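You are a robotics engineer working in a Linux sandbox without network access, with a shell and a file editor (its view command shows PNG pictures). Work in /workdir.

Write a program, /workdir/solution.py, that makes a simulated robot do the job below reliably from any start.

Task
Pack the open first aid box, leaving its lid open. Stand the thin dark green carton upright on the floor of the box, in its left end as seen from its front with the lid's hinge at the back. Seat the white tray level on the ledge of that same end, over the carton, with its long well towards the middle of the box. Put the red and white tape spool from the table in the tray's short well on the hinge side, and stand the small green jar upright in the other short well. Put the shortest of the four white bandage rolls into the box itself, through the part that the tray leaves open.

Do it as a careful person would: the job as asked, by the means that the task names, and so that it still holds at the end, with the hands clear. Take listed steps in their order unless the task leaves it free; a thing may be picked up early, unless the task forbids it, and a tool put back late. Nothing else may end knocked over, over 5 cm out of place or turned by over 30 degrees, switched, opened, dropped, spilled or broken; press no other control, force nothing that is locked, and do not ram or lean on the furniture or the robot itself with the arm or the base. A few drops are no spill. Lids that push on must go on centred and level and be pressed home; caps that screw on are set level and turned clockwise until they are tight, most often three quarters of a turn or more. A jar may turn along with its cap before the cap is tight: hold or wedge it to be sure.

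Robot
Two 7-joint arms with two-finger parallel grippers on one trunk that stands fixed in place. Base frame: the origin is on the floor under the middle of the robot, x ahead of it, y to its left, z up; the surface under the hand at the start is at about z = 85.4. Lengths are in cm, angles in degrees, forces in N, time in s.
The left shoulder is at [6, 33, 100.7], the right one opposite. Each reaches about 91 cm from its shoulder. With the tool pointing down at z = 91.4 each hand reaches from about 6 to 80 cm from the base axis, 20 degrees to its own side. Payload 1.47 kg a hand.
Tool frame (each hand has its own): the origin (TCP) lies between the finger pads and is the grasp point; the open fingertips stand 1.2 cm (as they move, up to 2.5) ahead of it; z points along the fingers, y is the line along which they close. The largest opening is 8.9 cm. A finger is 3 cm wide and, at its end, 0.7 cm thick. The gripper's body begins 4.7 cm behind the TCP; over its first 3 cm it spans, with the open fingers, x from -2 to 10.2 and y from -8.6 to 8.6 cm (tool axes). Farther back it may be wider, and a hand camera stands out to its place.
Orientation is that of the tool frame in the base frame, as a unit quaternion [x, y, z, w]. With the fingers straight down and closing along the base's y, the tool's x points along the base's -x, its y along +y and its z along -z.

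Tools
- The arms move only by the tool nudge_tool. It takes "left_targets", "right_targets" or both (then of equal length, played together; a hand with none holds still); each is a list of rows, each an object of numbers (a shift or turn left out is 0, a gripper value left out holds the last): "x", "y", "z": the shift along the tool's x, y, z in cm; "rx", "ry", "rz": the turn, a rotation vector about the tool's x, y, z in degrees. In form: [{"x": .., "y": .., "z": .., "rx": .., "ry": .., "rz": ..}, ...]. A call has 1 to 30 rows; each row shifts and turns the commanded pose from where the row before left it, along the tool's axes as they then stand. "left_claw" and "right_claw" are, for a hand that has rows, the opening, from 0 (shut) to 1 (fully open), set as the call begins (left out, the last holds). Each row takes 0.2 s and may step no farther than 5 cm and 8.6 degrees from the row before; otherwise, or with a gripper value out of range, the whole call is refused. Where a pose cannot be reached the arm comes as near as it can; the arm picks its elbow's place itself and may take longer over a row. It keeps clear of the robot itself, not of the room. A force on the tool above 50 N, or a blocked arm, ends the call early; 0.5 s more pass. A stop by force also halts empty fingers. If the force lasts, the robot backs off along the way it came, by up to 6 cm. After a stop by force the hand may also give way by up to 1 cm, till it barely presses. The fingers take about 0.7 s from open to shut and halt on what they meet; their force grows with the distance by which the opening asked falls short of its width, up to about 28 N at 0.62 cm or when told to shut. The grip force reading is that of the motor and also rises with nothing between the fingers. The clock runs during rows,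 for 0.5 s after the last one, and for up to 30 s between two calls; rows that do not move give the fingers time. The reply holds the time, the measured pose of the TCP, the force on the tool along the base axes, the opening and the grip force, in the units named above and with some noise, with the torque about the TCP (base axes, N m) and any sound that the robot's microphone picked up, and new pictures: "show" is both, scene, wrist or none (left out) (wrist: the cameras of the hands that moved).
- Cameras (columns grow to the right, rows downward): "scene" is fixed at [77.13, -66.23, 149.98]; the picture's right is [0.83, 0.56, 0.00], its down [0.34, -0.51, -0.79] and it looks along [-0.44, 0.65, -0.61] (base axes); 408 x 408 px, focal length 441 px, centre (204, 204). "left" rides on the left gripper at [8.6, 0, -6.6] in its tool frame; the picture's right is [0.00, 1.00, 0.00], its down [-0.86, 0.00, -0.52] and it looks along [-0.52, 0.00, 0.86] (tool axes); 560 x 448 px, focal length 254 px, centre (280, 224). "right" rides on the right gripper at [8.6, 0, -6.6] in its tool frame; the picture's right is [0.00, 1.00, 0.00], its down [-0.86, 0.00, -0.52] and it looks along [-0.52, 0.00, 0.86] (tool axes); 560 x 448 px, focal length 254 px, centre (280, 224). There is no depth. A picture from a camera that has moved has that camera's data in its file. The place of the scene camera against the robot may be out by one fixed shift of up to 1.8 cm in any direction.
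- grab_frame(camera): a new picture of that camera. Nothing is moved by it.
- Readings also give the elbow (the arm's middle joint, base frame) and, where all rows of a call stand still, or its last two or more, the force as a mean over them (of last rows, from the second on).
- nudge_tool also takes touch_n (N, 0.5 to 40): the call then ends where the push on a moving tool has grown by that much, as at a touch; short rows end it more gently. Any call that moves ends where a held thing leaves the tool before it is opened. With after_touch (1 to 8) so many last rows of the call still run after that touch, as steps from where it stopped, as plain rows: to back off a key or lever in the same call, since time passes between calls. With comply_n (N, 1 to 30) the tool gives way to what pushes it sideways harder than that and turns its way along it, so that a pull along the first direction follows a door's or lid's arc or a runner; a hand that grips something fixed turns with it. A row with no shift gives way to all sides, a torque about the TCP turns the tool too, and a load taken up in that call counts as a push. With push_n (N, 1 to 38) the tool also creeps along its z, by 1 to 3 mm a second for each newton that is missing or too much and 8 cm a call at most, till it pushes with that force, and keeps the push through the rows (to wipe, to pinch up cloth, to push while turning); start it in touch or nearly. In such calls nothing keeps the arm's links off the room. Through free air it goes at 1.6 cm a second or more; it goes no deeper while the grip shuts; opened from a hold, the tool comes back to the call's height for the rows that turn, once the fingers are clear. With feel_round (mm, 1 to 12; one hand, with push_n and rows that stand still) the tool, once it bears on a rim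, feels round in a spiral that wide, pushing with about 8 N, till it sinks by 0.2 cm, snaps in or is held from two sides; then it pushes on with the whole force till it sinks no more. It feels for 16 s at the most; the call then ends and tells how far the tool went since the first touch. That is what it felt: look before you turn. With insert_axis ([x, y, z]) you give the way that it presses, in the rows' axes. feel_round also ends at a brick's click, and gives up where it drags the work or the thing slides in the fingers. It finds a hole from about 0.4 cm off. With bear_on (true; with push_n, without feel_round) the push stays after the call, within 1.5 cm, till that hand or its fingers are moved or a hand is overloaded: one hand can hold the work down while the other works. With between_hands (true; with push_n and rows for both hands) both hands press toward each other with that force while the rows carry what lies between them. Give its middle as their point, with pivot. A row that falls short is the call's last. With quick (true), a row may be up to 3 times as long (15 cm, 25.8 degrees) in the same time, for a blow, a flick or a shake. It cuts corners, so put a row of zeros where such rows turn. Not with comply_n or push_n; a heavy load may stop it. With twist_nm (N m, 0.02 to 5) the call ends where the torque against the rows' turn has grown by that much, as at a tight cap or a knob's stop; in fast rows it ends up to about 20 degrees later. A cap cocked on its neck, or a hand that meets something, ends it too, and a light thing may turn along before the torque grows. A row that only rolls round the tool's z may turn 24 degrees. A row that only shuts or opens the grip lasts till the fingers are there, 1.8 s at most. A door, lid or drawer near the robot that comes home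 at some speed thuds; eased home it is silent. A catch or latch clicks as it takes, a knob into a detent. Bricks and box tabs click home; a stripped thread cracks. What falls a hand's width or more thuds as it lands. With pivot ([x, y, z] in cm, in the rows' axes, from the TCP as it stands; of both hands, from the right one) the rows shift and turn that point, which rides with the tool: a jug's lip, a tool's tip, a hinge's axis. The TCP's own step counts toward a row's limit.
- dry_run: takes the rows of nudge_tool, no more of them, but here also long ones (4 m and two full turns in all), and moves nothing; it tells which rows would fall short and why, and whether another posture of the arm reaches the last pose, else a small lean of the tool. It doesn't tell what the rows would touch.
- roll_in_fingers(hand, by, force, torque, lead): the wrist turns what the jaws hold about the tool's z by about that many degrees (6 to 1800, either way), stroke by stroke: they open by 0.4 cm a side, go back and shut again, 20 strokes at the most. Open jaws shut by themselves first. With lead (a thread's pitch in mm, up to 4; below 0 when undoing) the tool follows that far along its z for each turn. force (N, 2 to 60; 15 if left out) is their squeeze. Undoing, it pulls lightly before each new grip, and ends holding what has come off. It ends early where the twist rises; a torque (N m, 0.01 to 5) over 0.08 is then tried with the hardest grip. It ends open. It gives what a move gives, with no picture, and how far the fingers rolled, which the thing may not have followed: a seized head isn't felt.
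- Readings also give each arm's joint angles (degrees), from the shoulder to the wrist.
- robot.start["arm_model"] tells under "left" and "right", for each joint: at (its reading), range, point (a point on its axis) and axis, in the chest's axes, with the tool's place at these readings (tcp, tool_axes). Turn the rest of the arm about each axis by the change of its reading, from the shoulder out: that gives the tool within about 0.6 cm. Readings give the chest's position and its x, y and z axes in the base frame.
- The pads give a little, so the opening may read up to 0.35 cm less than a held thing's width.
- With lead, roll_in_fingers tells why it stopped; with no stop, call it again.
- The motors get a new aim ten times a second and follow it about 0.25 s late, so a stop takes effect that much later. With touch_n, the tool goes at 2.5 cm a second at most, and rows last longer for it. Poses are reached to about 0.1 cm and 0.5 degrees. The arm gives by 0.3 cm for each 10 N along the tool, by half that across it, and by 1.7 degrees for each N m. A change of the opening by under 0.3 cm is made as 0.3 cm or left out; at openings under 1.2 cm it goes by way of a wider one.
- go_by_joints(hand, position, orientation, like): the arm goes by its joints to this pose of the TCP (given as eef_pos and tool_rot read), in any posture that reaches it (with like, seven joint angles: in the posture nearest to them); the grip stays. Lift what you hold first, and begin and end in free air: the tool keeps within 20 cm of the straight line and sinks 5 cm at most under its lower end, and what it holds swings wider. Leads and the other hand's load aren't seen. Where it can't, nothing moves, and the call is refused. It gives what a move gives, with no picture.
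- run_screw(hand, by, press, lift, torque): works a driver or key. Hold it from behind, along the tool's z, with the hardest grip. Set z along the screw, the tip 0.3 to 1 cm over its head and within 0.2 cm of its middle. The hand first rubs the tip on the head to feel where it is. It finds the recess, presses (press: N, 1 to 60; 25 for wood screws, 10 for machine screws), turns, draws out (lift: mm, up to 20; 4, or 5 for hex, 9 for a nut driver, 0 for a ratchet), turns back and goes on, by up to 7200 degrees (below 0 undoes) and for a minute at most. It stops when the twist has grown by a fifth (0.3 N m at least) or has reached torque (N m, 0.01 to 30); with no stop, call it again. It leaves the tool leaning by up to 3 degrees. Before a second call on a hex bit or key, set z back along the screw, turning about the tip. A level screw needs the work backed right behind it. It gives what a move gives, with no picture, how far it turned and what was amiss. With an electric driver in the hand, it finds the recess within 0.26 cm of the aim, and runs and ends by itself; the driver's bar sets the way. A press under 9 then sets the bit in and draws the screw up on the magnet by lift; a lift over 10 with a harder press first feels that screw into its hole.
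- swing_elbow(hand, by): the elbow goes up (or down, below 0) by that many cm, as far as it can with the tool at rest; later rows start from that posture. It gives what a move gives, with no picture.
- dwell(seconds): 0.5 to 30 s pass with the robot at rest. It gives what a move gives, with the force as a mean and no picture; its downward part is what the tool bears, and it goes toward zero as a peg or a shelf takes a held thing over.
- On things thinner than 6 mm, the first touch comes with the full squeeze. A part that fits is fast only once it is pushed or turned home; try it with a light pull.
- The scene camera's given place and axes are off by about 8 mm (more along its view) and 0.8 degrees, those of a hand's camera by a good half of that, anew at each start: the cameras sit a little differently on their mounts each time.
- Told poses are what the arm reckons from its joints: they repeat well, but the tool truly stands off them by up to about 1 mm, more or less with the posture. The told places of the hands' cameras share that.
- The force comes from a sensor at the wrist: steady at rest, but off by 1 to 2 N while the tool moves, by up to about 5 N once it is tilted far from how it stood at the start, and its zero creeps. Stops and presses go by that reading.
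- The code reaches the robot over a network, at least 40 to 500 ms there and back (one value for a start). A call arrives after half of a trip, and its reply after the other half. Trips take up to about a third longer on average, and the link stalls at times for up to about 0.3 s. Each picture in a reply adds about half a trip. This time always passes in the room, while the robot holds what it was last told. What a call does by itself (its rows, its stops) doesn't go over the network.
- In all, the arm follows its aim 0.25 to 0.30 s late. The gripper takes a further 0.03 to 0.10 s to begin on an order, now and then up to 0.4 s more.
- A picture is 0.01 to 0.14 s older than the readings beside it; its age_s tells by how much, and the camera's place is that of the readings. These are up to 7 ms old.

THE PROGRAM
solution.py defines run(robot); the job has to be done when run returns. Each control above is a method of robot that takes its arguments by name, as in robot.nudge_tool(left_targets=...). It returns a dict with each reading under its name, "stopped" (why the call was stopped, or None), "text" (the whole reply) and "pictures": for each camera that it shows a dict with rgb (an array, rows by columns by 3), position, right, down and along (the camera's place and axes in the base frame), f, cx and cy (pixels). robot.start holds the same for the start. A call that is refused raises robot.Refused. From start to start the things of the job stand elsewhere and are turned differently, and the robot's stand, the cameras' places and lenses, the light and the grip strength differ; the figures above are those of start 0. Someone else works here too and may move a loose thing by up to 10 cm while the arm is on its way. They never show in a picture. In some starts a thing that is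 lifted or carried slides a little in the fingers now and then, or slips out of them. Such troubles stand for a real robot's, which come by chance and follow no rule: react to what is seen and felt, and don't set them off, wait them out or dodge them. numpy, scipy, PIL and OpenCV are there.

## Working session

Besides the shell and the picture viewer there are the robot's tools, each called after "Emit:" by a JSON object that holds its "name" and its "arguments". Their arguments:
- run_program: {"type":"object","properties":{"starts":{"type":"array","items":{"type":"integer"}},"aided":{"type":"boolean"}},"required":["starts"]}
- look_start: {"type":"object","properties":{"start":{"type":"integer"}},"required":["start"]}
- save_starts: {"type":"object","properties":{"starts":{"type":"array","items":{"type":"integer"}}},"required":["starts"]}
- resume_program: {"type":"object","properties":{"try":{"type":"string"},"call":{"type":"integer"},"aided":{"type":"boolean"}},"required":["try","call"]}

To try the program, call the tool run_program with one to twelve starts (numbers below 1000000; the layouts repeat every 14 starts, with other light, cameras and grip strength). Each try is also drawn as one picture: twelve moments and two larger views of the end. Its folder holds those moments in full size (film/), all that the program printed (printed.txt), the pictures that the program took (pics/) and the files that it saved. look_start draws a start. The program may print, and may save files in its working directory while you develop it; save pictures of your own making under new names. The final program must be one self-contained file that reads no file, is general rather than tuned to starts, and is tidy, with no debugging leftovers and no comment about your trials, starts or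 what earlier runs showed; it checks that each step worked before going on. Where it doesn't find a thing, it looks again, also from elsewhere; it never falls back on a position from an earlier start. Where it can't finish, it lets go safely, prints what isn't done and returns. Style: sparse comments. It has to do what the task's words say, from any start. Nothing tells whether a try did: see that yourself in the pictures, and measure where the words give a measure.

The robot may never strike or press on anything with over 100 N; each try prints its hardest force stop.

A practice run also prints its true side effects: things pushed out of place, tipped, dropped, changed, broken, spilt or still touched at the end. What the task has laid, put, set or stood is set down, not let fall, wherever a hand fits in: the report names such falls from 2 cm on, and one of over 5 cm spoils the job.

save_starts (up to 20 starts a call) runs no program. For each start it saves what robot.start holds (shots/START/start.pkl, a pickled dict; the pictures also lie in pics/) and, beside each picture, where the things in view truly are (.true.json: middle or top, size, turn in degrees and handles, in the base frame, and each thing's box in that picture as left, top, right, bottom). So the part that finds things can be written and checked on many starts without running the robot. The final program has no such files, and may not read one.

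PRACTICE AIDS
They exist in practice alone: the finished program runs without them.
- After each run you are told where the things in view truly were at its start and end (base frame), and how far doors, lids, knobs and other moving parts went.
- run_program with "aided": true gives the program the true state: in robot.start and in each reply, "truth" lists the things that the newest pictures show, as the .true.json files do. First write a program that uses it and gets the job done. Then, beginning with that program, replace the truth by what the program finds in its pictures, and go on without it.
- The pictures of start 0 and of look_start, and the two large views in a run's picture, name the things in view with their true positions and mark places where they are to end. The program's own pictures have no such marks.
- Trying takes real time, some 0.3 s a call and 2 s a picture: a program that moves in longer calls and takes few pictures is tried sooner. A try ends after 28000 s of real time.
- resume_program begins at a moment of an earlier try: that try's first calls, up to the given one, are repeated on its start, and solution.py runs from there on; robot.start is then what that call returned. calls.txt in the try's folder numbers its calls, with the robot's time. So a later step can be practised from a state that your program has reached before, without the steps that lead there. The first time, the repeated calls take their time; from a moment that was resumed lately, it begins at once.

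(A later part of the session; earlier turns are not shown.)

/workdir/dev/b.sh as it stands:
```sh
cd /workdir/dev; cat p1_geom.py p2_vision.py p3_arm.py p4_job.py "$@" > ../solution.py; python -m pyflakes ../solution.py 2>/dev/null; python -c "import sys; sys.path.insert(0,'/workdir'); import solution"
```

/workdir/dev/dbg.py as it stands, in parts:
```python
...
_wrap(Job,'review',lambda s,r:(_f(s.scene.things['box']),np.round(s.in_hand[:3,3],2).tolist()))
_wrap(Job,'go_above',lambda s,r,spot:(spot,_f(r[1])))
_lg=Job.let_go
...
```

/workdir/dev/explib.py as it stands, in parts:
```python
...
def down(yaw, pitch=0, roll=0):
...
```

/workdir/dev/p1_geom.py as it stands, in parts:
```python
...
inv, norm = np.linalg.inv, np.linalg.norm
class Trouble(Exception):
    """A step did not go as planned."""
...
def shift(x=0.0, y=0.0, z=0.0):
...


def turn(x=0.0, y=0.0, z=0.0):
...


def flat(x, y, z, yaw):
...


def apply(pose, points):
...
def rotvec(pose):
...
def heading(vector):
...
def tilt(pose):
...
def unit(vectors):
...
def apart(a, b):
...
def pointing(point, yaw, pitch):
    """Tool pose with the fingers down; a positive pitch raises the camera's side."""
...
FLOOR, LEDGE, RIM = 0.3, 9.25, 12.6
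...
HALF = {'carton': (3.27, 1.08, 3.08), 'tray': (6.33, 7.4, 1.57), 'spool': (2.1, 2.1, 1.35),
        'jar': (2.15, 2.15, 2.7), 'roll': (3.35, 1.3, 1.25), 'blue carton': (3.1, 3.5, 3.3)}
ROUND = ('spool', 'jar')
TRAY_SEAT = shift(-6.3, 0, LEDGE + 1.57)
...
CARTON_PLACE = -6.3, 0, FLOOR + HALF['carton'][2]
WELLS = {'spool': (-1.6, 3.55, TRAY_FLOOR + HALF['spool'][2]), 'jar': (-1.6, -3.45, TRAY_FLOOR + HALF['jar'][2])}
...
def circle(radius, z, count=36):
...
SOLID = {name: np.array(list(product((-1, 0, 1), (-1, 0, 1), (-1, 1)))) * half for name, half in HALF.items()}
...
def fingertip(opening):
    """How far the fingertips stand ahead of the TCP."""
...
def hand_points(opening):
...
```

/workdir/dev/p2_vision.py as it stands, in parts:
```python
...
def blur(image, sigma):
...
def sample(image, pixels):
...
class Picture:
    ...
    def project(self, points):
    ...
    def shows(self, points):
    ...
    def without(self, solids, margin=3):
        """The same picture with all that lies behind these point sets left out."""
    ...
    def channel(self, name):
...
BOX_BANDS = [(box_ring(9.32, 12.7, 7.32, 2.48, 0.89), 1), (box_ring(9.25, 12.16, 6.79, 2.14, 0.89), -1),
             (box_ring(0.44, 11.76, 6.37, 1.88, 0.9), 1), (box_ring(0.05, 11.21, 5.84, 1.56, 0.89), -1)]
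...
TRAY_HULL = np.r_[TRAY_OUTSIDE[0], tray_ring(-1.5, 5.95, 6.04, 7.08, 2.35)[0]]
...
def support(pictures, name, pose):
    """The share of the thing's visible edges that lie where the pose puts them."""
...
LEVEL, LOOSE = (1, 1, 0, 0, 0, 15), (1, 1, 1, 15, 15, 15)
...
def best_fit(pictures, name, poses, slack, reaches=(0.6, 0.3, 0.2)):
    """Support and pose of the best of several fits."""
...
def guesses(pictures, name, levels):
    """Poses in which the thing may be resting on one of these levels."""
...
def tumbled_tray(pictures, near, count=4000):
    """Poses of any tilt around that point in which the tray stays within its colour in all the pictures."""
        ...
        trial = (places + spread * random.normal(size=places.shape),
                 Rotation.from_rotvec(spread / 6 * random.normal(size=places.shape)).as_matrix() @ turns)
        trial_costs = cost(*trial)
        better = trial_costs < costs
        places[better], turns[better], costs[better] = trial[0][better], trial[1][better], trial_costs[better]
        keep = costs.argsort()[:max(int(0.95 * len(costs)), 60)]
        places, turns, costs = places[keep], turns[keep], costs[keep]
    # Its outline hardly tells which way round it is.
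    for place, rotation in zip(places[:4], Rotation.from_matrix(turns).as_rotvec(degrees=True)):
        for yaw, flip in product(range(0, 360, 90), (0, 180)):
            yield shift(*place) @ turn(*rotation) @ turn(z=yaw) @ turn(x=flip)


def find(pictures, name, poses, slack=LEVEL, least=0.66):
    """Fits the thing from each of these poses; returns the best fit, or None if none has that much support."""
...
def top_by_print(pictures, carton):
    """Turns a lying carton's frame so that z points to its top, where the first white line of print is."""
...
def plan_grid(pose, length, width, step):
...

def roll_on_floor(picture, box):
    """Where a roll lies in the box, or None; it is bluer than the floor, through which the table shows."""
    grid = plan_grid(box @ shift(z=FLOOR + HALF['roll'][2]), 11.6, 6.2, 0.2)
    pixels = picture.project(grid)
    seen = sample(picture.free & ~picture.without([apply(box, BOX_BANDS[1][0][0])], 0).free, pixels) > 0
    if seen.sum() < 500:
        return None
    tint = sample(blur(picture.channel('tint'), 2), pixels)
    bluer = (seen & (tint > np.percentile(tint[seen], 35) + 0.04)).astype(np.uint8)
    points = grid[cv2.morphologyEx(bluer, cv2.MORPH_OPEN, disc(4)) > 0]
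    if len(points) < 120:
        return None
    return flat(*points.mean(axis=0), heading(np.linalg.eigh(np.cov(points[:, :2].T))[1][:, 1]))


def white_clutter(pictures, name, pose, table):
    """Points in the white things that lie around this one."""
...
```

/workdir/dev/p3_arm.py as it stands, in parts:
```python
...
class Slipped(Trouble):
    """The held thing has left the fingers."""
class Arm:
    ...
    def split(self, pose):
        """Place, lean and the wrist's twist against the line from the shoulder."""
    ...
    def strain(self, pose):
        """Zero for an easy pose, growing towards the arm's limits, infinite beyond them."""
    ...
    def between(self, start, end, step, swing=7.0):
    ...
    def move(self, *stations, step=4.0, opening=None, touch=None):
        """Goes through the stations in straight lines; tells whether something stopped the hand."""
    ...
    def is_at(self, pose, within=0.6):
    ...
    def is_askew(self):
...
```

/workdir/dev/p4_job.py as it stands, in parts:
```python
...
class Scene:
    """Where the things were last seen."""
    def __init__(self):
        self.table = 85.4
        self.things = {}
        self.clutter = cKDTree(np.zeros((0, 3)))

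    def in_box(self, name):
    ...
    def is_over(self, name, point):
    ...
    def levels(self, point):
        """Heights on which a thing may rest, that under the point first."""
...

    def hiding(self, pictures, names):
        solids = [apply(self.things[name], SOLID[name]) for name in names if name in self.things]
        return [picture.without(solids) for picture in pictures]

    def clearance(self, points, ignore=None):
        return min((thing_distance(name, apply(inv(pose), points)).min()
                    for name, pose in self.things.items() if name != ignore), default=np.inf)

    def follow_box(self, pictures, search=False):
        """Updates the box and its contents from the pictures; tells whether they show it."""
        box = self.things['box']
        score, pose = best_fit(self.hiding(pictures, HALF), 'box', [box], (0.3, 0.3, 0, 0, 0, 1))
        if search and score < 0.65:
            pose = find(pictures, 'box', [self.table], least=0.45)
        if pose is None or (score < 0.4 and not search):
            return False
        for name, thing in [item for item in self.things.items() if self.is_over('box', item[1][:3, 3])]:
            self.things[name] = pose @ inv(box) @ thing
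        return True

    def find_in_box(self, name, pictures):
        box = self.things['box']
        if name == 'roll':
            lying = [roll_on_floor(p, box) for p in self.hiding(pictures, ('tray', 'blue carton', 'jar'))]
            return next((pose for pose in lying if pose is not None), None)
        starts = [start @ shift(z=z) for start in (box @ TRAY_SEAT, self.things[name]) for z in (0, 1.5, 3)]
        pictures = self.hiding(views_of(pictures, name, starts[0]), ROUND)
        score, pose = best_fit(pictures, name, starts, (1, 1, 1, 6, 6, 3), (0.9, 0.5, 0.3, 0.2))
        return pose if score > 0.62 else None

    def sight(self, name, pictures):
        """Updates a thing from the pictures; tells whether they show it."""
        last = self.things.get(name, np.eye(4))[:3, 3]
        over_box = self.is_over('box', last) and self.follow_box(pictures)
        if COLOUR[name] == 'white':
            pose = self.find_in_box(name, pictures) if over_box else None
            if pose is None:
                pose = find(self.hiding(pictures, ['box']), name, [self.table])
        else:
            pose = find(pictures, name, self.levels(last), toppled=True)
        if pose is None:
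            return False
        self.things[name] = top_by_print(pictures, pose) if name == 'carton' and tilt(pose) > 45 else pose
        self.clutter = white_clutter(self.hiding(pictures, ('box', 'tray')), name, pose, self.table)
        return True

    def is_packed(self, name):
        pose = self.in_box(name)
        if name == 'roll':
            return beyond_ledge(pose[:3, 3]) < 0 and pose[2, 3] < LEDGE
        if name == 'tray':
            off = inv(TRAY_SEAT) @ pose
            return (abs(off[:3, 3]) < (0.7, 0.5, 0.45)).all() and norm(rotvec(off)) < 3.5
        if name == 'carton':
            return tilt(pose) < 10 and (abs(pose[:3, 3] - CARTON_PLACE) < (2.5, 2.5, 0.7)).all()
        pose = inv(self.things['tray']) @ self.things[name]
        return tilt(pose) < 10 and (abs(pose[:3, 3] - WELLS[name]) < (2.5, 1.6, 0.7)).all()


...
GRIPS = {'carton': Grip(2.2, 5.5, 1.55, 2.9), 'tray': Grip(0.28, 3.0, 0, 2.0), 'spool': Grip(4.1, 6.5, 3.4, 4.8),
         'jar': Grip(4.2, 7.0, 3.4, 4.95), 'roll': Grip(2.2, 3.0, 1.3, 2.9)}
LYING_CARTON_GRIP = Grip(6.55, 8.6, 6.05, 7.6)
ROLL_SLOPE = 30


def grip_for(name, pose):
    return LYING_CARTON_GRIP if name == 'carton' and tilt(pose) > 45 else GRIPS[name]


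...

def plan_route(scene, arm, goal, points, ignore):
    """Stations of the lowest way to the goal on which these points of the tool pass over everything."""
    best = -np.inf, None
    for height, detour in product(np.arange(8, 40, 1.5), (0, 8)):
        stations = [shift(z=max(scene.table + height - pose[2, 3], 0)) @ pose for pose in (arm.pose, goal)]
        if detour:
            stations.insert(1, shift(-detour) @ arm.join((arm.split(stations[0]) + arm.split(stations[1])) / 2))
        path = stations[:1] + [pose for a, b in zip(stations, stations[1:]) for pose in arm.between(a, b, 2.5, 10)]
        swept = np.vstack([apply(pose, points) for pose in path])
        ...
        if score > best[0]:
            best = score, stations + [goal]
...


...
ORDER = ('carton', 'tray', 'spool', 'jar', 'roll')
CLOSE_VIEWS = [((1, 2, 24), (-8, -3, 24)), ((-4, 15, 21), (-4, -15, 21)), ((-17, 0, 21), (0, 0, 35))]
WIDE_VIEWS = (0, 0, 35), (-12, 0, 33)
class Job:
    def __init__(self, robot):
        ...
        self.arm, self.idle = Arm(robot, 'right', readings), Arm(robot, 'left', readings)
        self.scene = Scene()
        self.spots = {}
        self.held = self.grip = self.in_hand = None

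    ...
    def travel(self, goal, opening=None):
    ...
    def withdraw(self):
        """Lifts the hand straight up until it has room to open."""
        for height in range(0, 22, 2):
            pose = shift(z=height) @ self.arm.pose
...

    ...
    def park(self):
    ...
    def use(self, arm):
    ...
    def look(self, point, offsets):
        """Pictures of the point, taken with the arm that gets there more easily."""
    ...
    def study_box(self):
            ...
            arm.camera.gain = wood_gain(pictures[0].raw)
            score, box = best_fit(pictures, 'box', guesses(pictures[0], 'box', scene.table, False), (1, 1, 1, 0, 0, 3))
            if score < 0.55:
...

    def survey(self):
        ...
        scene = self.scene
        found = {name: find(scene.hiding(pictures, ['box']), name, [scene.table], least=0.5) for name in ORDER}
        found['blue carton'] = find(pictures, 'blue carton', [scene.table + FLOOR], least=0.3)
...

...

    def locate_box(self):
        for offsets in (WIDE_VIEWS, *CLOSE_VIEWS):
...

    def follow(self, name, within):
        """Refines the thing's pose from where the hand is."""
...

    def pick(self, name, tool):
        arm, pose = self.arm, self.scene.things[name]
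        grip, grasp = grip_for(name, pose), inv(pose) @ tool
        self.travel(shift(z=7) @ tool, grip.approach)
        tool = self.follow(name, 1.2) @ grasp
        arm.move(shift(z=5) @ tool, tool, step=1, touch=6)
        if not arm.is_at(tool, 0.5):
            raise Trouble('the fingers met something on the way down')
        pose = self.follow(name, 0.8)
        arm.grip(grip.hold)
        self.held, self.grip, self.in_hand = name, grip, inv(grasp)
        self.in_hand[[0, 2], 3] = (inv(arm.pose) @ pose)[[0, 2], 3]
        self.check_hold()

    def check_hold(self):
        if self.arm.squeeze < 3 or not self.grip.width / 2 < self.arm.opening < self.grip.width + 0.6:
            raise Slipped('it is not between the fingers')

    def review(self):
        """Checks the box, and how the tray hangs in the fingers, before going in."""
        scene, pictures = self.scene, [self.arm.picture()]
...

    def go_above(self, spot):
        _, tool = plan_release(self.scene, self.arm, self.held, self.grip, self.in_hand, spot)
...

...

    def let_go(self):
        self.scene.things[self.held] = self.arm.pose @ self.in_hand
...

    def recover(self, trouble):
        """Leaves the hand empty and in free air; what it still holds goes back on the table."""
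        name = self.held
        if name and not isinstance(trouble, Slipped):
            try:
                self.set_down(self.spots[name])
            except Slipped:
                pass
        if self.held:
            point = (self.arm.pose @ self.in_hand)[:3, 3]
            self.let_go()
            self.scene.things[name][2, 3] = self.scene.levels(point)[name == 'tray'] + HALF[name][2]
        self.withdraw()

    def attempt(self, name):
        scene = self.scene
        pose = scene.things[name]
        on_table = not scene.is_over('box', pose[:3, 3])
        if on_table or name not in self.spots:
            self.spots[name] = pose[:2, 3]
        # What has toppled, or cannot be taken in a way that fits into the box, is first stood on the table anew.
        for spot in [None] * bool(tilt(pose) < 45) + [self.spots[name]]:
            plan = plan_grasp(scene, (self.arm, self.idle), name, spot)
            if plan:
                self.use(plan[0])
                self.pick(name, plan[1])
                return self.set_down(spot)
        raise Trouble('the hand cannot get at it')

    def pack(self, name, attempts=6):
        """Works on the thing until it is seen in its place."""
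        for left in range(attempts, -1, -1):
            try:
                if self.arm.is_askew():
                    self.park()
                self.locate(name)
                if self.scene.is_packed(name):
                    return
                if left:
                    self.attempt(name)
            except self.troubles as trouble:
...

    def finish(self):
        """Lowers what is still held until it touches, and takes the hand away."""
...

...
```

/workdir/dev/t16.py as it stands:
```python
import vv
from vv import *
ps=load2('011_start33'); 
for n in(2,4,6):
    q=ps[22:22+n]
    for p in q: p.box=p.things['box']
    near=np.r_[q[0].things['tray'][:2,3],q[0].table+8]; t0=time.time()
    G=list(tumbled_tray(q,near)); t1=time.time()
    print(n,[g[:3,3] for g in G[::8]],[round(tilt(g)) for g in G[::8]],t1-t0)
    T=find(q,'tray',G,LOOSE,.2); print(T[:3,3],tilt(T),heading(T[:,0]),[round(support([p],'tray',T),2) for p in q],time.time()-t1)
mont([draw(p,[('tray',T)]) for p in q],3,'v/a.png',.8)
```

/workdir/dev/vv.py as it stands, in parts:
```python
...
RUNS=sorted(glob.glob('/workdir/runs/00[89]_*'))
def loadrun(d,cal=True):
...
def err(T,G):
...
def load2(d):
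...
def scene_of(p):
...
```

View /workdir/dev/v/a.png

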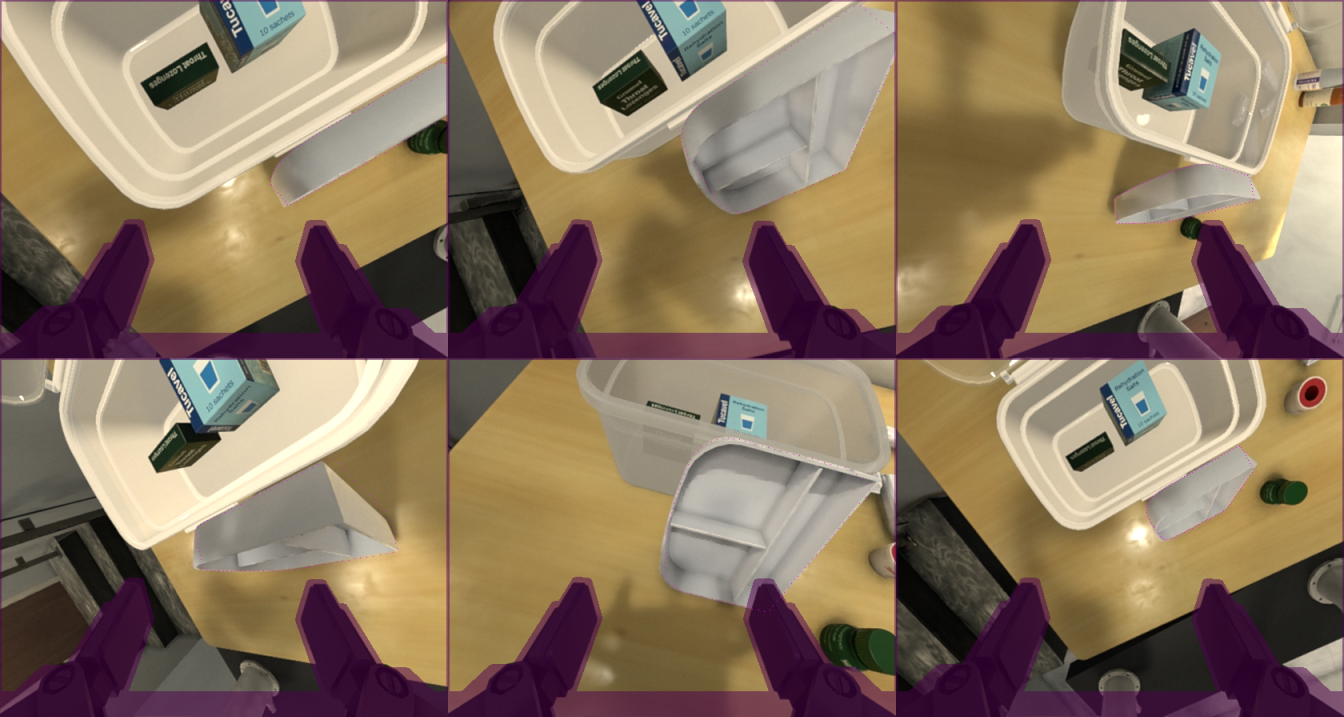

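```bash
cd /workdir/dev; python - <<'E'
s=open('p2_vision.py').read()
s=s.replace('''    for place, rotation in zip(places[:4], Rotation.from_matrix(turns).as_rotvec(degrees=True)):
        for yaw, flip in product(range(0, 360, 90), (0, 180)):
            yield shift(*place) @ turn(*rotation) @ turn(z=yaw) @ turn(x=flip)
''','''    return [shift(*places[i]) @ turn(*rotvec(turns[i])) @ turn(z=yaw) @ turn(x=180 * (turns[i, 2, 2] < 0))
            for i, yaw in product((0, 1, 2, 4, 8, 16, 32), range(0, 360, 90))]
''')
open('p2_vision.py','w').write(s)

s=open('p4_job.py').read()
a=s.index('    def hiding'); b=s.index('    def clearance')
s=s[:a]+'''    def hiding(self, pictures, names):
        """The pictures without what the box's walls and these things hide."""
        solids = [apply(self.things[name], SOLID[name]) for name in names if name in self.things]
        pictures = [picture.without(solids) for picture in pictures]
        for picture in pictures:
            picture.box = self.things['box']
        return pictures

'''+s[b:]
a=s.index('    def follow_box'); b=s.index('    def is_packed')
s=s[:a]+'''    def follow_box(self, pictures, search=False):
        """Updates the box and its contents from the pictures; tells whether they show it."""
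        box = self.things['box']
        score, pose = best_fit(self.hiding(pictures, HALF), 'box', [box], (0.3, 0.3, 0, 0, 0, 1))
        if search and score < 0.65:
            moved = find(pictures, 'box', guesses(pictures, 'box', [self.table]), least=max(score, 0.45))
            score, pose = (score, pose) if moved is None else (1, moved)
        if score > 0.4:
            for name, thing in [item for item in self.things.items() if self.is_over('box', item[1][:3, 3])]:
                self.things[name] = pose @ inv(box) @ thing
        return score > 0.4

    def searches(self, name, pictures):
        """Yields what ever wider searches find; the last two pictures are the newest."""
        last = [self.things[name]] if name in self.things else []
        point = last[0][:3, 3] if last else np.zeros(3)
        over_box = self.is_over('box', point) and self.follow_box(pictures[-2:])
        if name in ('tray', 'roll'):
            if over_box and name == 'roll':
                for picture in self.hiding(pictures[-2:], ('tray', 'blue carton', 'jar')):
                    yield roll_on_floor(picture)
            if over_box and name == 'tray':
                yield find(self.hiding(pictures[-2:], ROUND), name, last, LOOSE)
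            beside = self.hiding(pictures[-2:], ['box'])
            yield find(beside, name, guesses(beside, name, [self.table]))
            if last and name == 'tray' and len(pictures) > 2:
                pictures = self.hiding(pictures, ROUND)
                yield find(pictures, name, tumbled_tray(pictures, np.r_[point[:2], self.table + 9]), LOOSE, 0.55)
        else:
            pictures = self.hiding(pictures, ())
            poses = list(guesses(pictures[-2:], name, self.levels(point)))
            yield find(pictures[-2:], name, poses)
            if len(pictures) > 2:
                yield find(pictures, name, poses, LOOSE, 0.6)

    def sight(self, name, pictures):
        """Updates a thing from the pictures; tells whether they show it."""
        pose = next((pose for pose in self.searches(name, pictures) if pose is not None), None)
        if pose is not None:
            self.things[name] = top_by_print(pictures, pose) if name == 'carton' and tilt(pose) > 45 else pose
            self.clutter = white_clutter(self.hiding(pictures[-2:], ('box', 'tray')), name, pose, self.table)
        return pose is not None

'''+s[b:]
a=s.index('def grip_for'); b=s.index('def plan_route')
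s=s[:a]+'''def grip_for(scene, name):
    pose = scene.things[name]
    grip = LYING_CARTON_GRIP if name == 'carton' and abs(pose[2, 1]) > 0.75 else GRIPS[name]
    return grip._replace(approach=min(grip.release + 0.6, grip.approach)) if scene.is_over('box', pose[:3, 3]) else grip


def sine(angle):
    return abs(np.sin(np.radians(angle)))


def upright_grasps(name, pose):
    x, height, yaws, pitches = {'carton': (0, 3.4, (0, 180), (0, 10, 20, -10, 30)),
                                'tray': (0, 0.7, (0, 180), (0, 10, -10, 20)),
                                'spool': (0, 0.35, range(0, 360, 15), (10, 20, 30)),
                                'jar': (0, 0.8, range(0, 360, 15), (10, 20, 30)),
                                'roll': (-0.5, 0.3, (0, 180), (ROLL_SLOPE + 10,))}[name]
    return [pose @ turn(z=yaw) @ pointing((x, 0, height + 1.5 * sine(pitch) - HALF[name][2]), 0, pitch)
            for yaw, pitch in product(yaws, pitches)]


def rescue_grasps(name, pose, grip):
    """Grasps for a thing that has fallen; taken at a slant, it can be stood up by a turn of the wrist."""
    if name == 'tray':
        return [pose @ pointing((x, side * y, 1.5 * sine(pitch) - 0.9), yaw + flip, pitch)
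                for (x, y, yaw), side, flip, pitch in product(WALL_HOLDS, (1, -1), (0, 180), range(-45, 46, 15))]
    top, options = pose[:3, 2], []
    if name in ROUND:
        yaws = heading(pose[2]) + np.arange(0, 360, 180 if sine(tilt(pose)) > 0.2 else 30)
    else:
        yaws = (90, 270) if grip.width > 2 * HALF[name][1] + 1 else (0, 180)
    for yaw, lean, aside in product(yaws, range(-54, 55, 9), (0, 0.45, -0.45)):
        closing = (pose @ turn(z=yaw))[:3, 1]
        tool = turn(z=heading(closing) + 90) @ turn(x=180 - np.degrees(np.arcsin(closing[2]))) @ turn(y=lean)
        near_end = -np.sign(top @ tool[:3, 2]) * top
        low = np.min((SOLID[name] @ pose[2, :3]))
        tips = pose[:3, 3] + (0, 0, max(0.45 + 1.5 * sine(lean) + low, -0.5)) + aside * closing
        tips += near_end * (1, 1, 0) * max(0.7 + 1.5 * sine(90 - lean) - HALF[name][2], -0.3)
        options.append(shift(*tips) @ tool)
    return options


def approach(pose, tool, distance):
    """Where the tool comes from: straight above an upright thing, and along its own axis otherwise."""
    return shift(z=distance) @ tool if tilt(pose) < 5 else tool @ shift(z=-distance)


def goals(scene, name, in_hand, aside):
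    """Poses in which the thing may be let go: aside on the table, or where it belongs."""
    facing = turn(z=-heading(np.cross(in_hand[1, :3], (0, 0, -1))))
    box = scene.things['box']
    if aside:
        pitches = {'spool': (0, 180, 90, -90), 'jar': (0, 90, -90), 'carton': (0, 90, -90)}.get(name, [0])
        rests = [turn(y=pitch) @ facing for pitch in pitches if tilt(turn(y=pitch) @ facing @ inv(in_hand)) > 120]
        return [flat(*scene.spots[owner], scene.table - apply(rest, SOLID[name])[:, 2].min(), yaw) @ rest
                for rest, owner, yaw in product(rests, sorted({name, 'tray'} & set(scene.spots)), range(0, 360, 20))]
    if name == 'carton':
        return [box @ flat(*CARTON_PLACE, yaw) @ facing for yaw in (0, 20, -20, 40)]
    if name == 'tray':
        return [box @ TRAY_SEAT @ shift(0.15)]
    if name == 'roll':
        # Lowered nose first, so that the hand's knuckles and camera stay clear of the ledge and rim.
        return [box @ flat(x, y, FLOOR + 2.3, yaw) @ turn(y=ROLL_SLOPE) @ facing
                for x, y, yaw in product((7.4, 8.1, 8.6), np.arange(-3.2, 3.3, 0.4), range(-48, 49, 8))]
    return [scene.things['tray'] @ flat(*WELLS[name], yaw) @ facing for yaw in (90, 75, 105, -90)]


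def hover(scene, name, tool, in_hand):
    """The tool's pose above a place, with the load clear of the box's rim or of the things on the table."""
    height = RIM + 2 if scene.is_over('box', (tool @ in_hand)[:3, 3]) else 8.5
    return shift(z=scene.table + height - apply(tool @ in_hand, SOLID[name])[:, 2].min()) @ tool


def crowding(scene, name, points, way, wanted):
    """The cost of bringing these points in between the other things from that way."""
    room = scene.clearance(np.vstack([points + distance * way for distance in (0, 2, 4, 7)]), name)
    return 2 * max(wanted - room, 0) ** 2 if room > -0.3 else np.inf


def tool_cost(scene, arm, name, tool, opening, above):
    cost = arm.strain(tool) + arm.strain(above) + max(140 - tilt(tool), 0) ** 2 / 200
    if cost == np.inf or tilt(tool) < 120:
        return np.inf
    points = apply(tool, hand_points(opening))
    if points[:, 2].min() < scene.table + 0.1:
        return np.inf
    return cost + crowding(scene, name, points, unit((above - tool)[:3, 3]), 1.5)


def plan_release(scene, arm, name, grip, in_hand, aside):
    """Cost and tool pose of the best way to set the thing down."""
    best = np.inf, None
    for goal in goals(scene, name, in_hand, aside):
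        tool = goal @ inv(in_hand)
        cost = 8 * sine(tilt(goal)) + abs(arm.split(tool)[5]) / 500 if aside else 0
        if cost < best[0]:
            cost += tool_cost(scene, arm, name, tool, grip.release, hover(scene, name, tool, in_hand))
        if cost < best[0] and (name != 'tray' or aside):
            cost += crowding(scene, name, apply(goal, SOLID[name]), UP, 1.5 if aside else 0.4)
        if cost < best[0]:
            best = cost, tool
    return best


def plan_grasp(scene, arms, name, aside, tried):
    """The arm and tool pose that suit both taking the thing and setting it down.

    The first arm is preferred, and so is a grasp unlike those already tried.
    """
    pose, grip, options = scene.things[name], grip_for(scene, name), []
    for arm, tips in product(arms, rescue_grasps(name, pose, grip) if aside else upright_grasps(name, pose)):
        tool = tips @ shift(z=-fingertip(grip.width))
        cost = tool_cost(scene, arm, name, tool, grip.approach, approach(pose, tool, 8))
        if cost < np.inf:
            cost += 0.5 * max(2 - scene.clutter.query(apply(tool, hand_points(grip.approach)))[0].min(), 0) ** 2
            cost += (180 - tilt(tool)) / 100 + abs(arm.split(tool)[5]) / 500 + 2 * (arm is not arms[0])
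            cost += apart(tips, pose) / 5 + sum(np.allclose(tool, other, atol=0.4) for other in tried)
            options.append((cost, arm, tool))
    least, best = np.inf, None
    for cost, arm, tool in sorted(options, key=lambda option: option[0]):
        if cost < least:
            cost += plan_release(scene, arm, name, grip, inv(tool) @ pose, aside)[0]
        if cost < least:
            least, best = cost, (arm, tool)
    return best


def plan_lift(scene, name):
    """A shift that frees a fallen thing from what it leans on."""
    points = apply(scene.things[name], TRAY_HULL if name == 'tray' else SOLID[name])
    return shift(*5 * min([UP, *circle(0.4, 1, 8)], key=lambda way: crowding(scene, name, points + 2 * way, way, 0.5)))


'''+s[b:]
s=s.replace('''ROLL_SLOPE = 30
''','''WALL_HOLDS = (-1.7, 0, 0), (-1.3, 7.27, 0), (2.65, 3.6, 90), (6.22, 1.5, 90), (-5.95, 3.5, 90)
ROLL_SLOPE = 30
UP = np.array([0, 0, 1.0])
''')
s=s.replace('''        self.things = {}
''','''        self.things = {}
        self.spots = {}
''',1)
s=s.replace('''        self.scene = Scene()
        self.spots = {}
''','''        self.scene = Scene()
        self.tried = []
''')
s=s.replace("((-4, 15, 21), (-4, -15, 21)), ((-17, 0, 21), (0, 0, 35))]","((-9, 15, 26), (-9, -15, 26)), ((-19, 0, 27), (4, 0, 30))]")
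s=s.replace("guesses(pictures[0], 'box', scene.table, False)","guesses(pictures, 'box', [scene.table])")
a=s.index("        found = {name: find("); b=s.index('    def locate_box')
s=s[:a]+'''        for name in HALF:
            views = scene.hiding(pictures, ['box'] * (name in ORDER))
            poses = guesses(views, name, [scene.table + FLOOR * (name not in ORDER)])
            pose = find(views, name, [pose for pose in poses if tilt(pose) < 5], least=0.5 if name in ORDER else 0.3)
            if pose is not None:
                scene.things[name] = pose

    def locate(self, name):
        """Looks where the thing was last, then from other sides, then over the whole table."""
        scene, pictures = self.scene, []
        for offsets in CLOSE_VIEWS if name in scene.things else ():
            pictures += self.look(scene.things[name][:3, 3], offsets)
            if pictures and scene.sight(name, pictures):
                return True
        for y, x in product((20, -5, -30), (38, 58)):
            pictures = self.look(np.array([x, y, scene.table]), WIDE_VIEWS)
            if pictures and scene.sight(name, pictures):
                return True
        return False

'''+s[b:]
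a=s.index("    def pick("); b=s.index('    def check_hold')
s=s[:a]+'''    def pick(self, name, tool):
        arm, pose = self.arm, self.scene.things[name]
        grip, grasp = grip_for(self.scene, name), inv(pose) @ tool
        self.travel(approach(pose, tool, 7), grip.approach)
        tool = self.follow(name, 1.2) @ grasp
        self.tried.append(tool)
        self.way_out = approach(pose, tool, 5)
        arm.move(self.way_out, tool, step=1, touch=6)
        if not arm.is_at(tool, 0.5):
            raise Trouble('the fingers met something on the way down')
        pose = self.follow(name, 0.8)
        arm.grip(grip.hold)
        self.held, self.grip, self.in_hand = name, grip, inv(grasp)
        self.in_hand[[0, 2], 3] = (inv(arm.pose) @ pose)[[0, 2], 3]
        self.in_hand[1, 3] *= name == 'tray'
        self.check_hold()
        self.tried.pop()
        self.way_out = None

'''+s[b:]
s=s.replace("self.held = self.grip = self.in_hand = None","self.held = self.grip = self.in_hand = self.way_out = None")
s=s.replace('''        """Lifts the hand straight up until it has room to open."""
''','''        """Backs out of a grasp, and lifts the hand straight up until it has room to open."""
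        if self.way_out is not None:
            self.arm.move(self.way_out, step=1.5)
            self.way_out = None
''')
a=s.index("    def go_above"); b=s.index('    def let_go')
s=s[:a]+'''    def go_above(self, aside):
        scene, arm = self.scene, self.arm
        _, tool = plan_release(scene, arm, self.held, self.grip, self.in_hand, aside)
        if tool is None:
            raise Trouble('there is no way to set it down')
        above = hover(scene, self.held, tool, self.in_hand)
        if self.held in ROUND and not aside and not scene.is_over('box', arm.pose[:3, 3]):
            # Not over the open part, from whose floor the hand could not fetch it back.
            box = scene.things['box']
            self.travel(box @ shift(y=-17 - (inv(box) @ above)[1, 3], z=-3) @ inv(box) @ above)
        if not arm.is_at(above, 0.3):
            self.travel(above)
        self.check_hold()
        return above, tool

    def set_down(self, aside):
        arm = self.arm
        above, tool = self.go_above(aside)
        if not aside:
            self.review()
            above, tool = self.go_above(aside)
        arm.move(above, shift(z=1.4) @ tool, step=1, touch=4)
        # An early touch counts only if it is felt a second time.
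        for _ in range(2):
            if arm.pose[2, 3] - tool[2, 3] > 0.4:
                arm.move(shift(z=-0.5) @ tool, step=0.17, touch=2.5)
        if arm.pose[2, 3] - tool[2, 3] > 1.8 and not aside:
            raise Trouble('it met something on the way down')
        self.let_go()

'''+s[b:]
a=s.index("    def recover"); b=s.index('    def finish')
s=s[:a]+'''    def recover(self, trouble):
        """Leaves the hand empty and in free air; what it still holds goes back on the table."""
        name, scene = self.held, self.scene
        if name and not isinstance(trouble, Slipped):
            try:
                self.set_down(aside=True)
            except Slipped:
                pass
        if self.held:
            level = scene.levels((self.arm.pose @ self.in_hand)[:3, 3])[0]
            self.let_go()
            scene.things[name][2, 3] = scene.table + 8 if name == 'tray' else level + HALF[name][2]
        self.withdraw()
        self.locate_box()

    def attempt(self, name):
        scene = self.scene
        pose = scene.things[name]
        scene.spots.setdefault(name, pose[:2, 3].copy())
        # What has toppled, or cannot be taken in a way that fits into the box, is first set aside on the table.
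        for aside in (False, True) if tilt(pose) < 5 else (True,):
            plan = plan_grasp(scene, (self.arm, self.idle), name, aside, self.tried)
            if plan:
                self.use(plan[0])
                self.pick(name, plan[1])
                if aside:
                    self.arm.move(plan_lift(scene, name) @ self.arm.pose, step=0.8)
                return self.set_down(aside)
        raise Trouble('the hand cannot get at it')

    def pack(self, name, attempts=8):
        """Works on the thing until it is seen in its place."""
        missed = 0
        for left in range(attempts, -1, -1):
            try:
                if self.arm.is_askew():
                    self.park()
                if not self.locate(name):
                    missed += 1
                    raise Trouble('it was not found')
                if self.scene.is_packed(name):
                    return
                if left:
                    self.attempt(name)
            except self.troubles as trouble:
                print(f'{name}: {trouble}')
                self.recover(trouble)
            if missed > 2:
                break
        raise Trouble(f'the {name} could not be packed')

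'''+s[b:]
open('p4_job.py','w').write(s)

s=open('p2_vision.py').read()
s=s.replace('''def roll_on_floor(picture, box):''','''def roll_on_floor(picture):''')
s=s.replace('''    grid = plan_grid(box @ shift(z=FLOOR + HALF['roll'][2]), 11.6, 6.2, 0.2)
    pixels = picture.project(grid)
    seen = sample(picture.free & ~picture.without([apply(box, BOX_BANDS[1][0][0])], 0).free, pixels) > 0
''','''    grid = plan_grid(picture.box @ shift(z=FLOOR + HALF['roll'][2]), 11.6, 6.2, 0.2)
    seen = picture.shows(grid)
''').replace("    tint = sample(blur(picture.channel('tint'), 2), pixels)\n    bluer","    tint = sample(blur(picture.channel('tint'), 2), picture.project(grid))\n    bluer")
open('p2_vision.py','w').write(s)
E
sh b.sh; python t16.py; cat > t17.py <<'E'
import vv
from vv import *
from multiprocessing import Pool
import re
def one(d):
    ps=load2(d); o=[]
    for l in open(d+'/dbg.txt'):
        m=re.match(r"\[\d+s p(\d+) .*?\] (sight|follow) \('(\w+)', (?:(\d), )?(?:'(\[.*\]) yaw (\S+) tilt (\S+)'|False)",l)
        if not m: continue
        k,n=int(m[1]),m[3]; s=scene_of(ps[k-1]); t0=time.time()
        if m[2]=='follow':
            sc,T=best_fit(ps[k-1:k],n,[s.things[n]],(.3,.3,0,0,0,0 if n in ROUND else 3)); o.append((n+' follow',sc,norm(T[:3,3]-eval(m[5])),0,d[-7:],k)); continue
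        if m[5] is None and o and o[-1][0].endswith('miss'): continue
        ok=s.sight(n,ps[k-2:k]); T=s.things[n]
        q=s.hiding(ps[k-2:k],ROUND if n=='tray' else ())
        o.append((n+(' miss' if m[5] is None else ' packed' if s.is_packed(n) else ''),support(q,n,T) if ok else -1,norm(T[:3,3]-eval(m[5])) if m[5] else 0,time.time()-t0,d[-7:],k))
    return o
R=sum(Pool(2).map(one,sorted(glob.glob(sys.argv[1]))),[])
for k in sorted({r[0] for r in R}):
    v=[r for r in R if r[0]==k]; a=np.array([r[1:4] for r in v]); print(f'{k:14}',len(v),'support',np.sort(a[:,0])[:3],np.median(a[:,0]).round(2),'diff',np.sort(a[:,1])[-2:],'t',a[:,2].mean().round(1),v[a[:,0].argmin()][4:],v[a[:,1].argmax()][4:])
E
python t17.py '../runs/01[01]_*'
```

```text
2 [array([48.6 , -9.12, 92.26]), array([49.29, -8.6 , 91.77]), array([50.  , -8.84, 92.23]), array([50.46, -9.9 , 91.63])] [61, 69, 72, 80] 1.102149486541748
[49.14 -8.44 93.36] 58.67734444919837 176.9403572340231 [np.float64(0.96), np.float64(0.36)] 0.7152612209320068
4 [array([48.69, -7.12, 92.31]), array([ 48.93, -11.78,  92.2 ]), array([ 48.1 , -14.36,  92.25]), array([68.63, 17.9 , 97.92])] [60, 64, 62, 28] 1.8343908786773682
[48.57 -7.05 92.23] 58.798268654802946 -93.10395437282978 [np.float64(0.98), np.float64(0.72), np.float64(0.55), np.float64(0.75)] 1.043311357498169
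6 [array([48.58, -7.17, 92.16]), array([48.6 , -7.33, 92.11]), array([48.42, -6.96, 92.4 ]), array([64.99, 24.89, 94.16])] [59, 60, 60, 40] 2.4520843029022217
[48.55 -7.05 92.2 ] 58.72657713412371 -93.17078294530869 [np.float64(0.98), np.float64(0.72), np.float64(0.55), np.float64(0.72), np.float64(0.83), np.float64(0.5)] 0.6421811580657959
carton         16 support [0.82 0.82 0.88] 0.94 diff [0.03 0.03] t 0.8 ('start39', 10) ('start31', 10)
carton follow  32 support [0.82 0.84 0.84] 0.98 diff [0.03 0.04] t 0.0 ('start28', 14) ('start33', 11)
carton miss    5 support [0.81 0.91 0.94] 0.94 diff [0. 0.] t 0.8 ('start40', 17) ('start28', 10)
carton packed  14 support [0.72 0.81 0.94] 0.99 diff [0.04 0.04] t 1.1 ('start29', 15) ('start29', 15)
jar            14 support [0.96 0.98 0.98] 1.0 diff [0.01 0.01] t 1.1 ('start35', 41) ('start28', 35)
jar follow     28 support [0.82 0.86 0.86] 0.95 diff [0.01 0.01] t 0.0 ('start28', 37) ('start29', 33)
jar packed     26 support [0.8  0.86 0.87] 0.96 diff [0.1  0.12] t 1.2 ('start40', 67) ('start38', 45)
roll           13 support [0.94 0.96 0.96] 0.96 diff [0.01 0.01] t 0.2 ('start29', 38) ('start32', 38)
roll follow    26 support [0.91 0.93 0.94] 0.97 diff [0.01 0.01] t 0.0 ('start37', 40) ('start34', 40)
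roll packed    13 support [0. 0. 0.] 0.0 diff [0.01 0.01] t 0.1 ('start30', 43) ('start38', 43)
spool          17 support [-1.   0.8  0.8] 1.0 diff [0.05 3.16] t 0.6 ('start39', 42) ('start39', 42)
spool follow   30 support [0.77 0.82 0.91] 1.0 diff [0.01 0.04] t 0.0 ('start30', 26) ('start39', 55)
spool miss     3 support [0.82 0.83 0.85] 0.83 diff [0. 0.] t 0.2 ('start39', 46) ('start39', 30)
spool packed   26 support [1. 1. 1.] 1.0 diff [0.1  0.13] t 0.9 ('start28', 33) ('start38', 45)
tray           14 support [0.77 0.79 0.81] 0.85 diff [0.01 0.01] t 0.7 ('start33', 18) ('start37', 17)
tray follow    28 support [0.58 0.73 0.76] 0.83 diff [0.12 0.16] t 0.0 ('start38', 19) ('start38', 19)
tray miss      1 support [-1.] -1.0 diff [0.] t 0.7 ('start33', 24) ('start33', 24)
tray packed    26 support [0.7  0.76 0.76] 0.82 diff [0.12 0.12] t 0.1 ('start29', 22) ('start29', 22)
```

```bash
cd /workdir/dev; cat > t18.py <<'E'
import vv
from vv import *
from multiprocessing import Pool
def one(d):
    ps,C=loadrun(d); o=[]
    for ph in('pre','down','hover'):
        p=[p for p in ps if p.tag=='tray '+ph][-1]; G=p.P['tray']
        if ph=='hover': sc,T=best_fit([p],'tray',[shift(z=-z)@G for z in(-.4,.3,1)],(.3,.3,.7,2,2,1))
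        else: sc,T=best_fit([p],'tray',[G],(.3,.3,0,0,0,3))
        o.append(np.r_[sc,err(T,G)])
    return o
R=np.array(Pool(2).map(one,RUNS)); print(R.min(0),R.mean(0),R.max(0),sep='\n')
E
python t18.py
cat > drop.py <<'E'


_travel=Job.travel; _pack=Job.pack
def _prelude(job):
    global _R,_DROPS
    _R=np.random.default_rng(int(job.arm.robot.start['pictures']['scene']['rgb'].sum()))
    _DROPS={n:list(_R.permutation(m))[:1] for n,m in _MODES.items()}
def _t(self,goal,opening=None):
    n,arm=self.held,self.arm
    if not n or not _DROPS.get(n): return _travel(self,goal,opening)
    mode=_DROPS[n][0]; over=self.scene.is_over('box',(goal@self.in_hand)[:3,3])
    if mode!='topple' and not over: return _travel(self,goal,opening)
    _DROPS[n].pop(0); P=arm.pose
    if mode=='topple':
        c=(P@self.in_hand)[:3,3]; best=None
        for k in range(200):
            s=_R.choice([-1,1]); ax=P[:3,0]*(1,1,0) if n=='carton' else P[:3,1]
            T=shift(*c+(_R.uniform(-2,2),_R.uniform(-2,2),3.5))@turn(z=_R.uniform(-50,50))@turn(*unit(ax)*s*{'carton':32,'jar':58,'spool':72,'roll':5}[n])@shift(*-c)@P
            pts=apply(T,hand_points(6))
            if arm.strain(T)<1 and self.scene.clearance(pts,n)>2 and pts[:,2].min()>self.scene.table+1 and tilt(T)>115: best=T; break
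        if best is None: return _travel(self,goal,opening)
        arm.move(shift(z=7)@P,shift(z=4)@best,best,step=2)
    else:
        st=plan_route(self.scene,arm,goal,np.vstack([hand_points(arm.opening),apply(self.in_hand,SOLID[n])]),n)
        if mode=='hover': T=shift(*_R.uniform(-1.5,1.5,2))@goal
        else:
            path=arm.between(st[-3],st[-2],.5); d=_R.uniform(*_RANGE[n]); T=min(path,key=lambda q:abs(apart(q,st[-2])-d))
        arm.move(*st[:-2],T,step=2.2)
    print('DROP',n,mode,np.round((inv(self.scene.things['box'])@arm.pose@self.in_hand)[:3,3],1))
    arm.grip(arm.opening+1.0)
    raise Slipped('dropped for the test')
Job.travel=_t
def _p(self,name):
    if name not in _MODES and name not in _NEED: return
    try: _pack(self,name)
    except Trouble as t:
        print('FAILED',t)
        if name=='tray': raise
Job.pack=_p
E
cat > mode.py <<'E'
_RANGE=dict(carton=(0,16),tray=(1,15),spool=(0,16),jar=(0,12),roll=(0,12))
_MODES=dict(carton=['topple'],tray=['route'],spool=['topple','route','hover'],jar=['topple','route','hover'],roll=['topple','route']); _NEED=[]
E
sed -i 's/lambda s,r,spot:(spot,/lambda s,r,aside:(aside,/' dbg.py; sh b.sh dbg.py drop.py mode.py
```

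```text
[[ 0.76 -0.12 -0.08  0.    0.    0.   -0.57]
 [ 0.62 -0.14 -0.08  0.    0.    0.   -0.52]
 [ 0.58 -0.15 -0.09 -0.16 -0.88 -0.58 -0.34]]
[[ 0.84 -0.03  0.01  0.    0.    0.    0.02]
 [ 0.84 -0.02  0.01  0.    0.    0.    0.03]
 [ 0.73 -0.03  0.01 -0.01 -0.16  0.05  0.02]]
[[0.93 0.08 0.07 0.   0.   0.   0.56]
 [0.92 0.08 0.07 0.   0.   0.   0.56]
 [0.9  0.09 0.1  0.08 0.52 1.18 0.46]]
```

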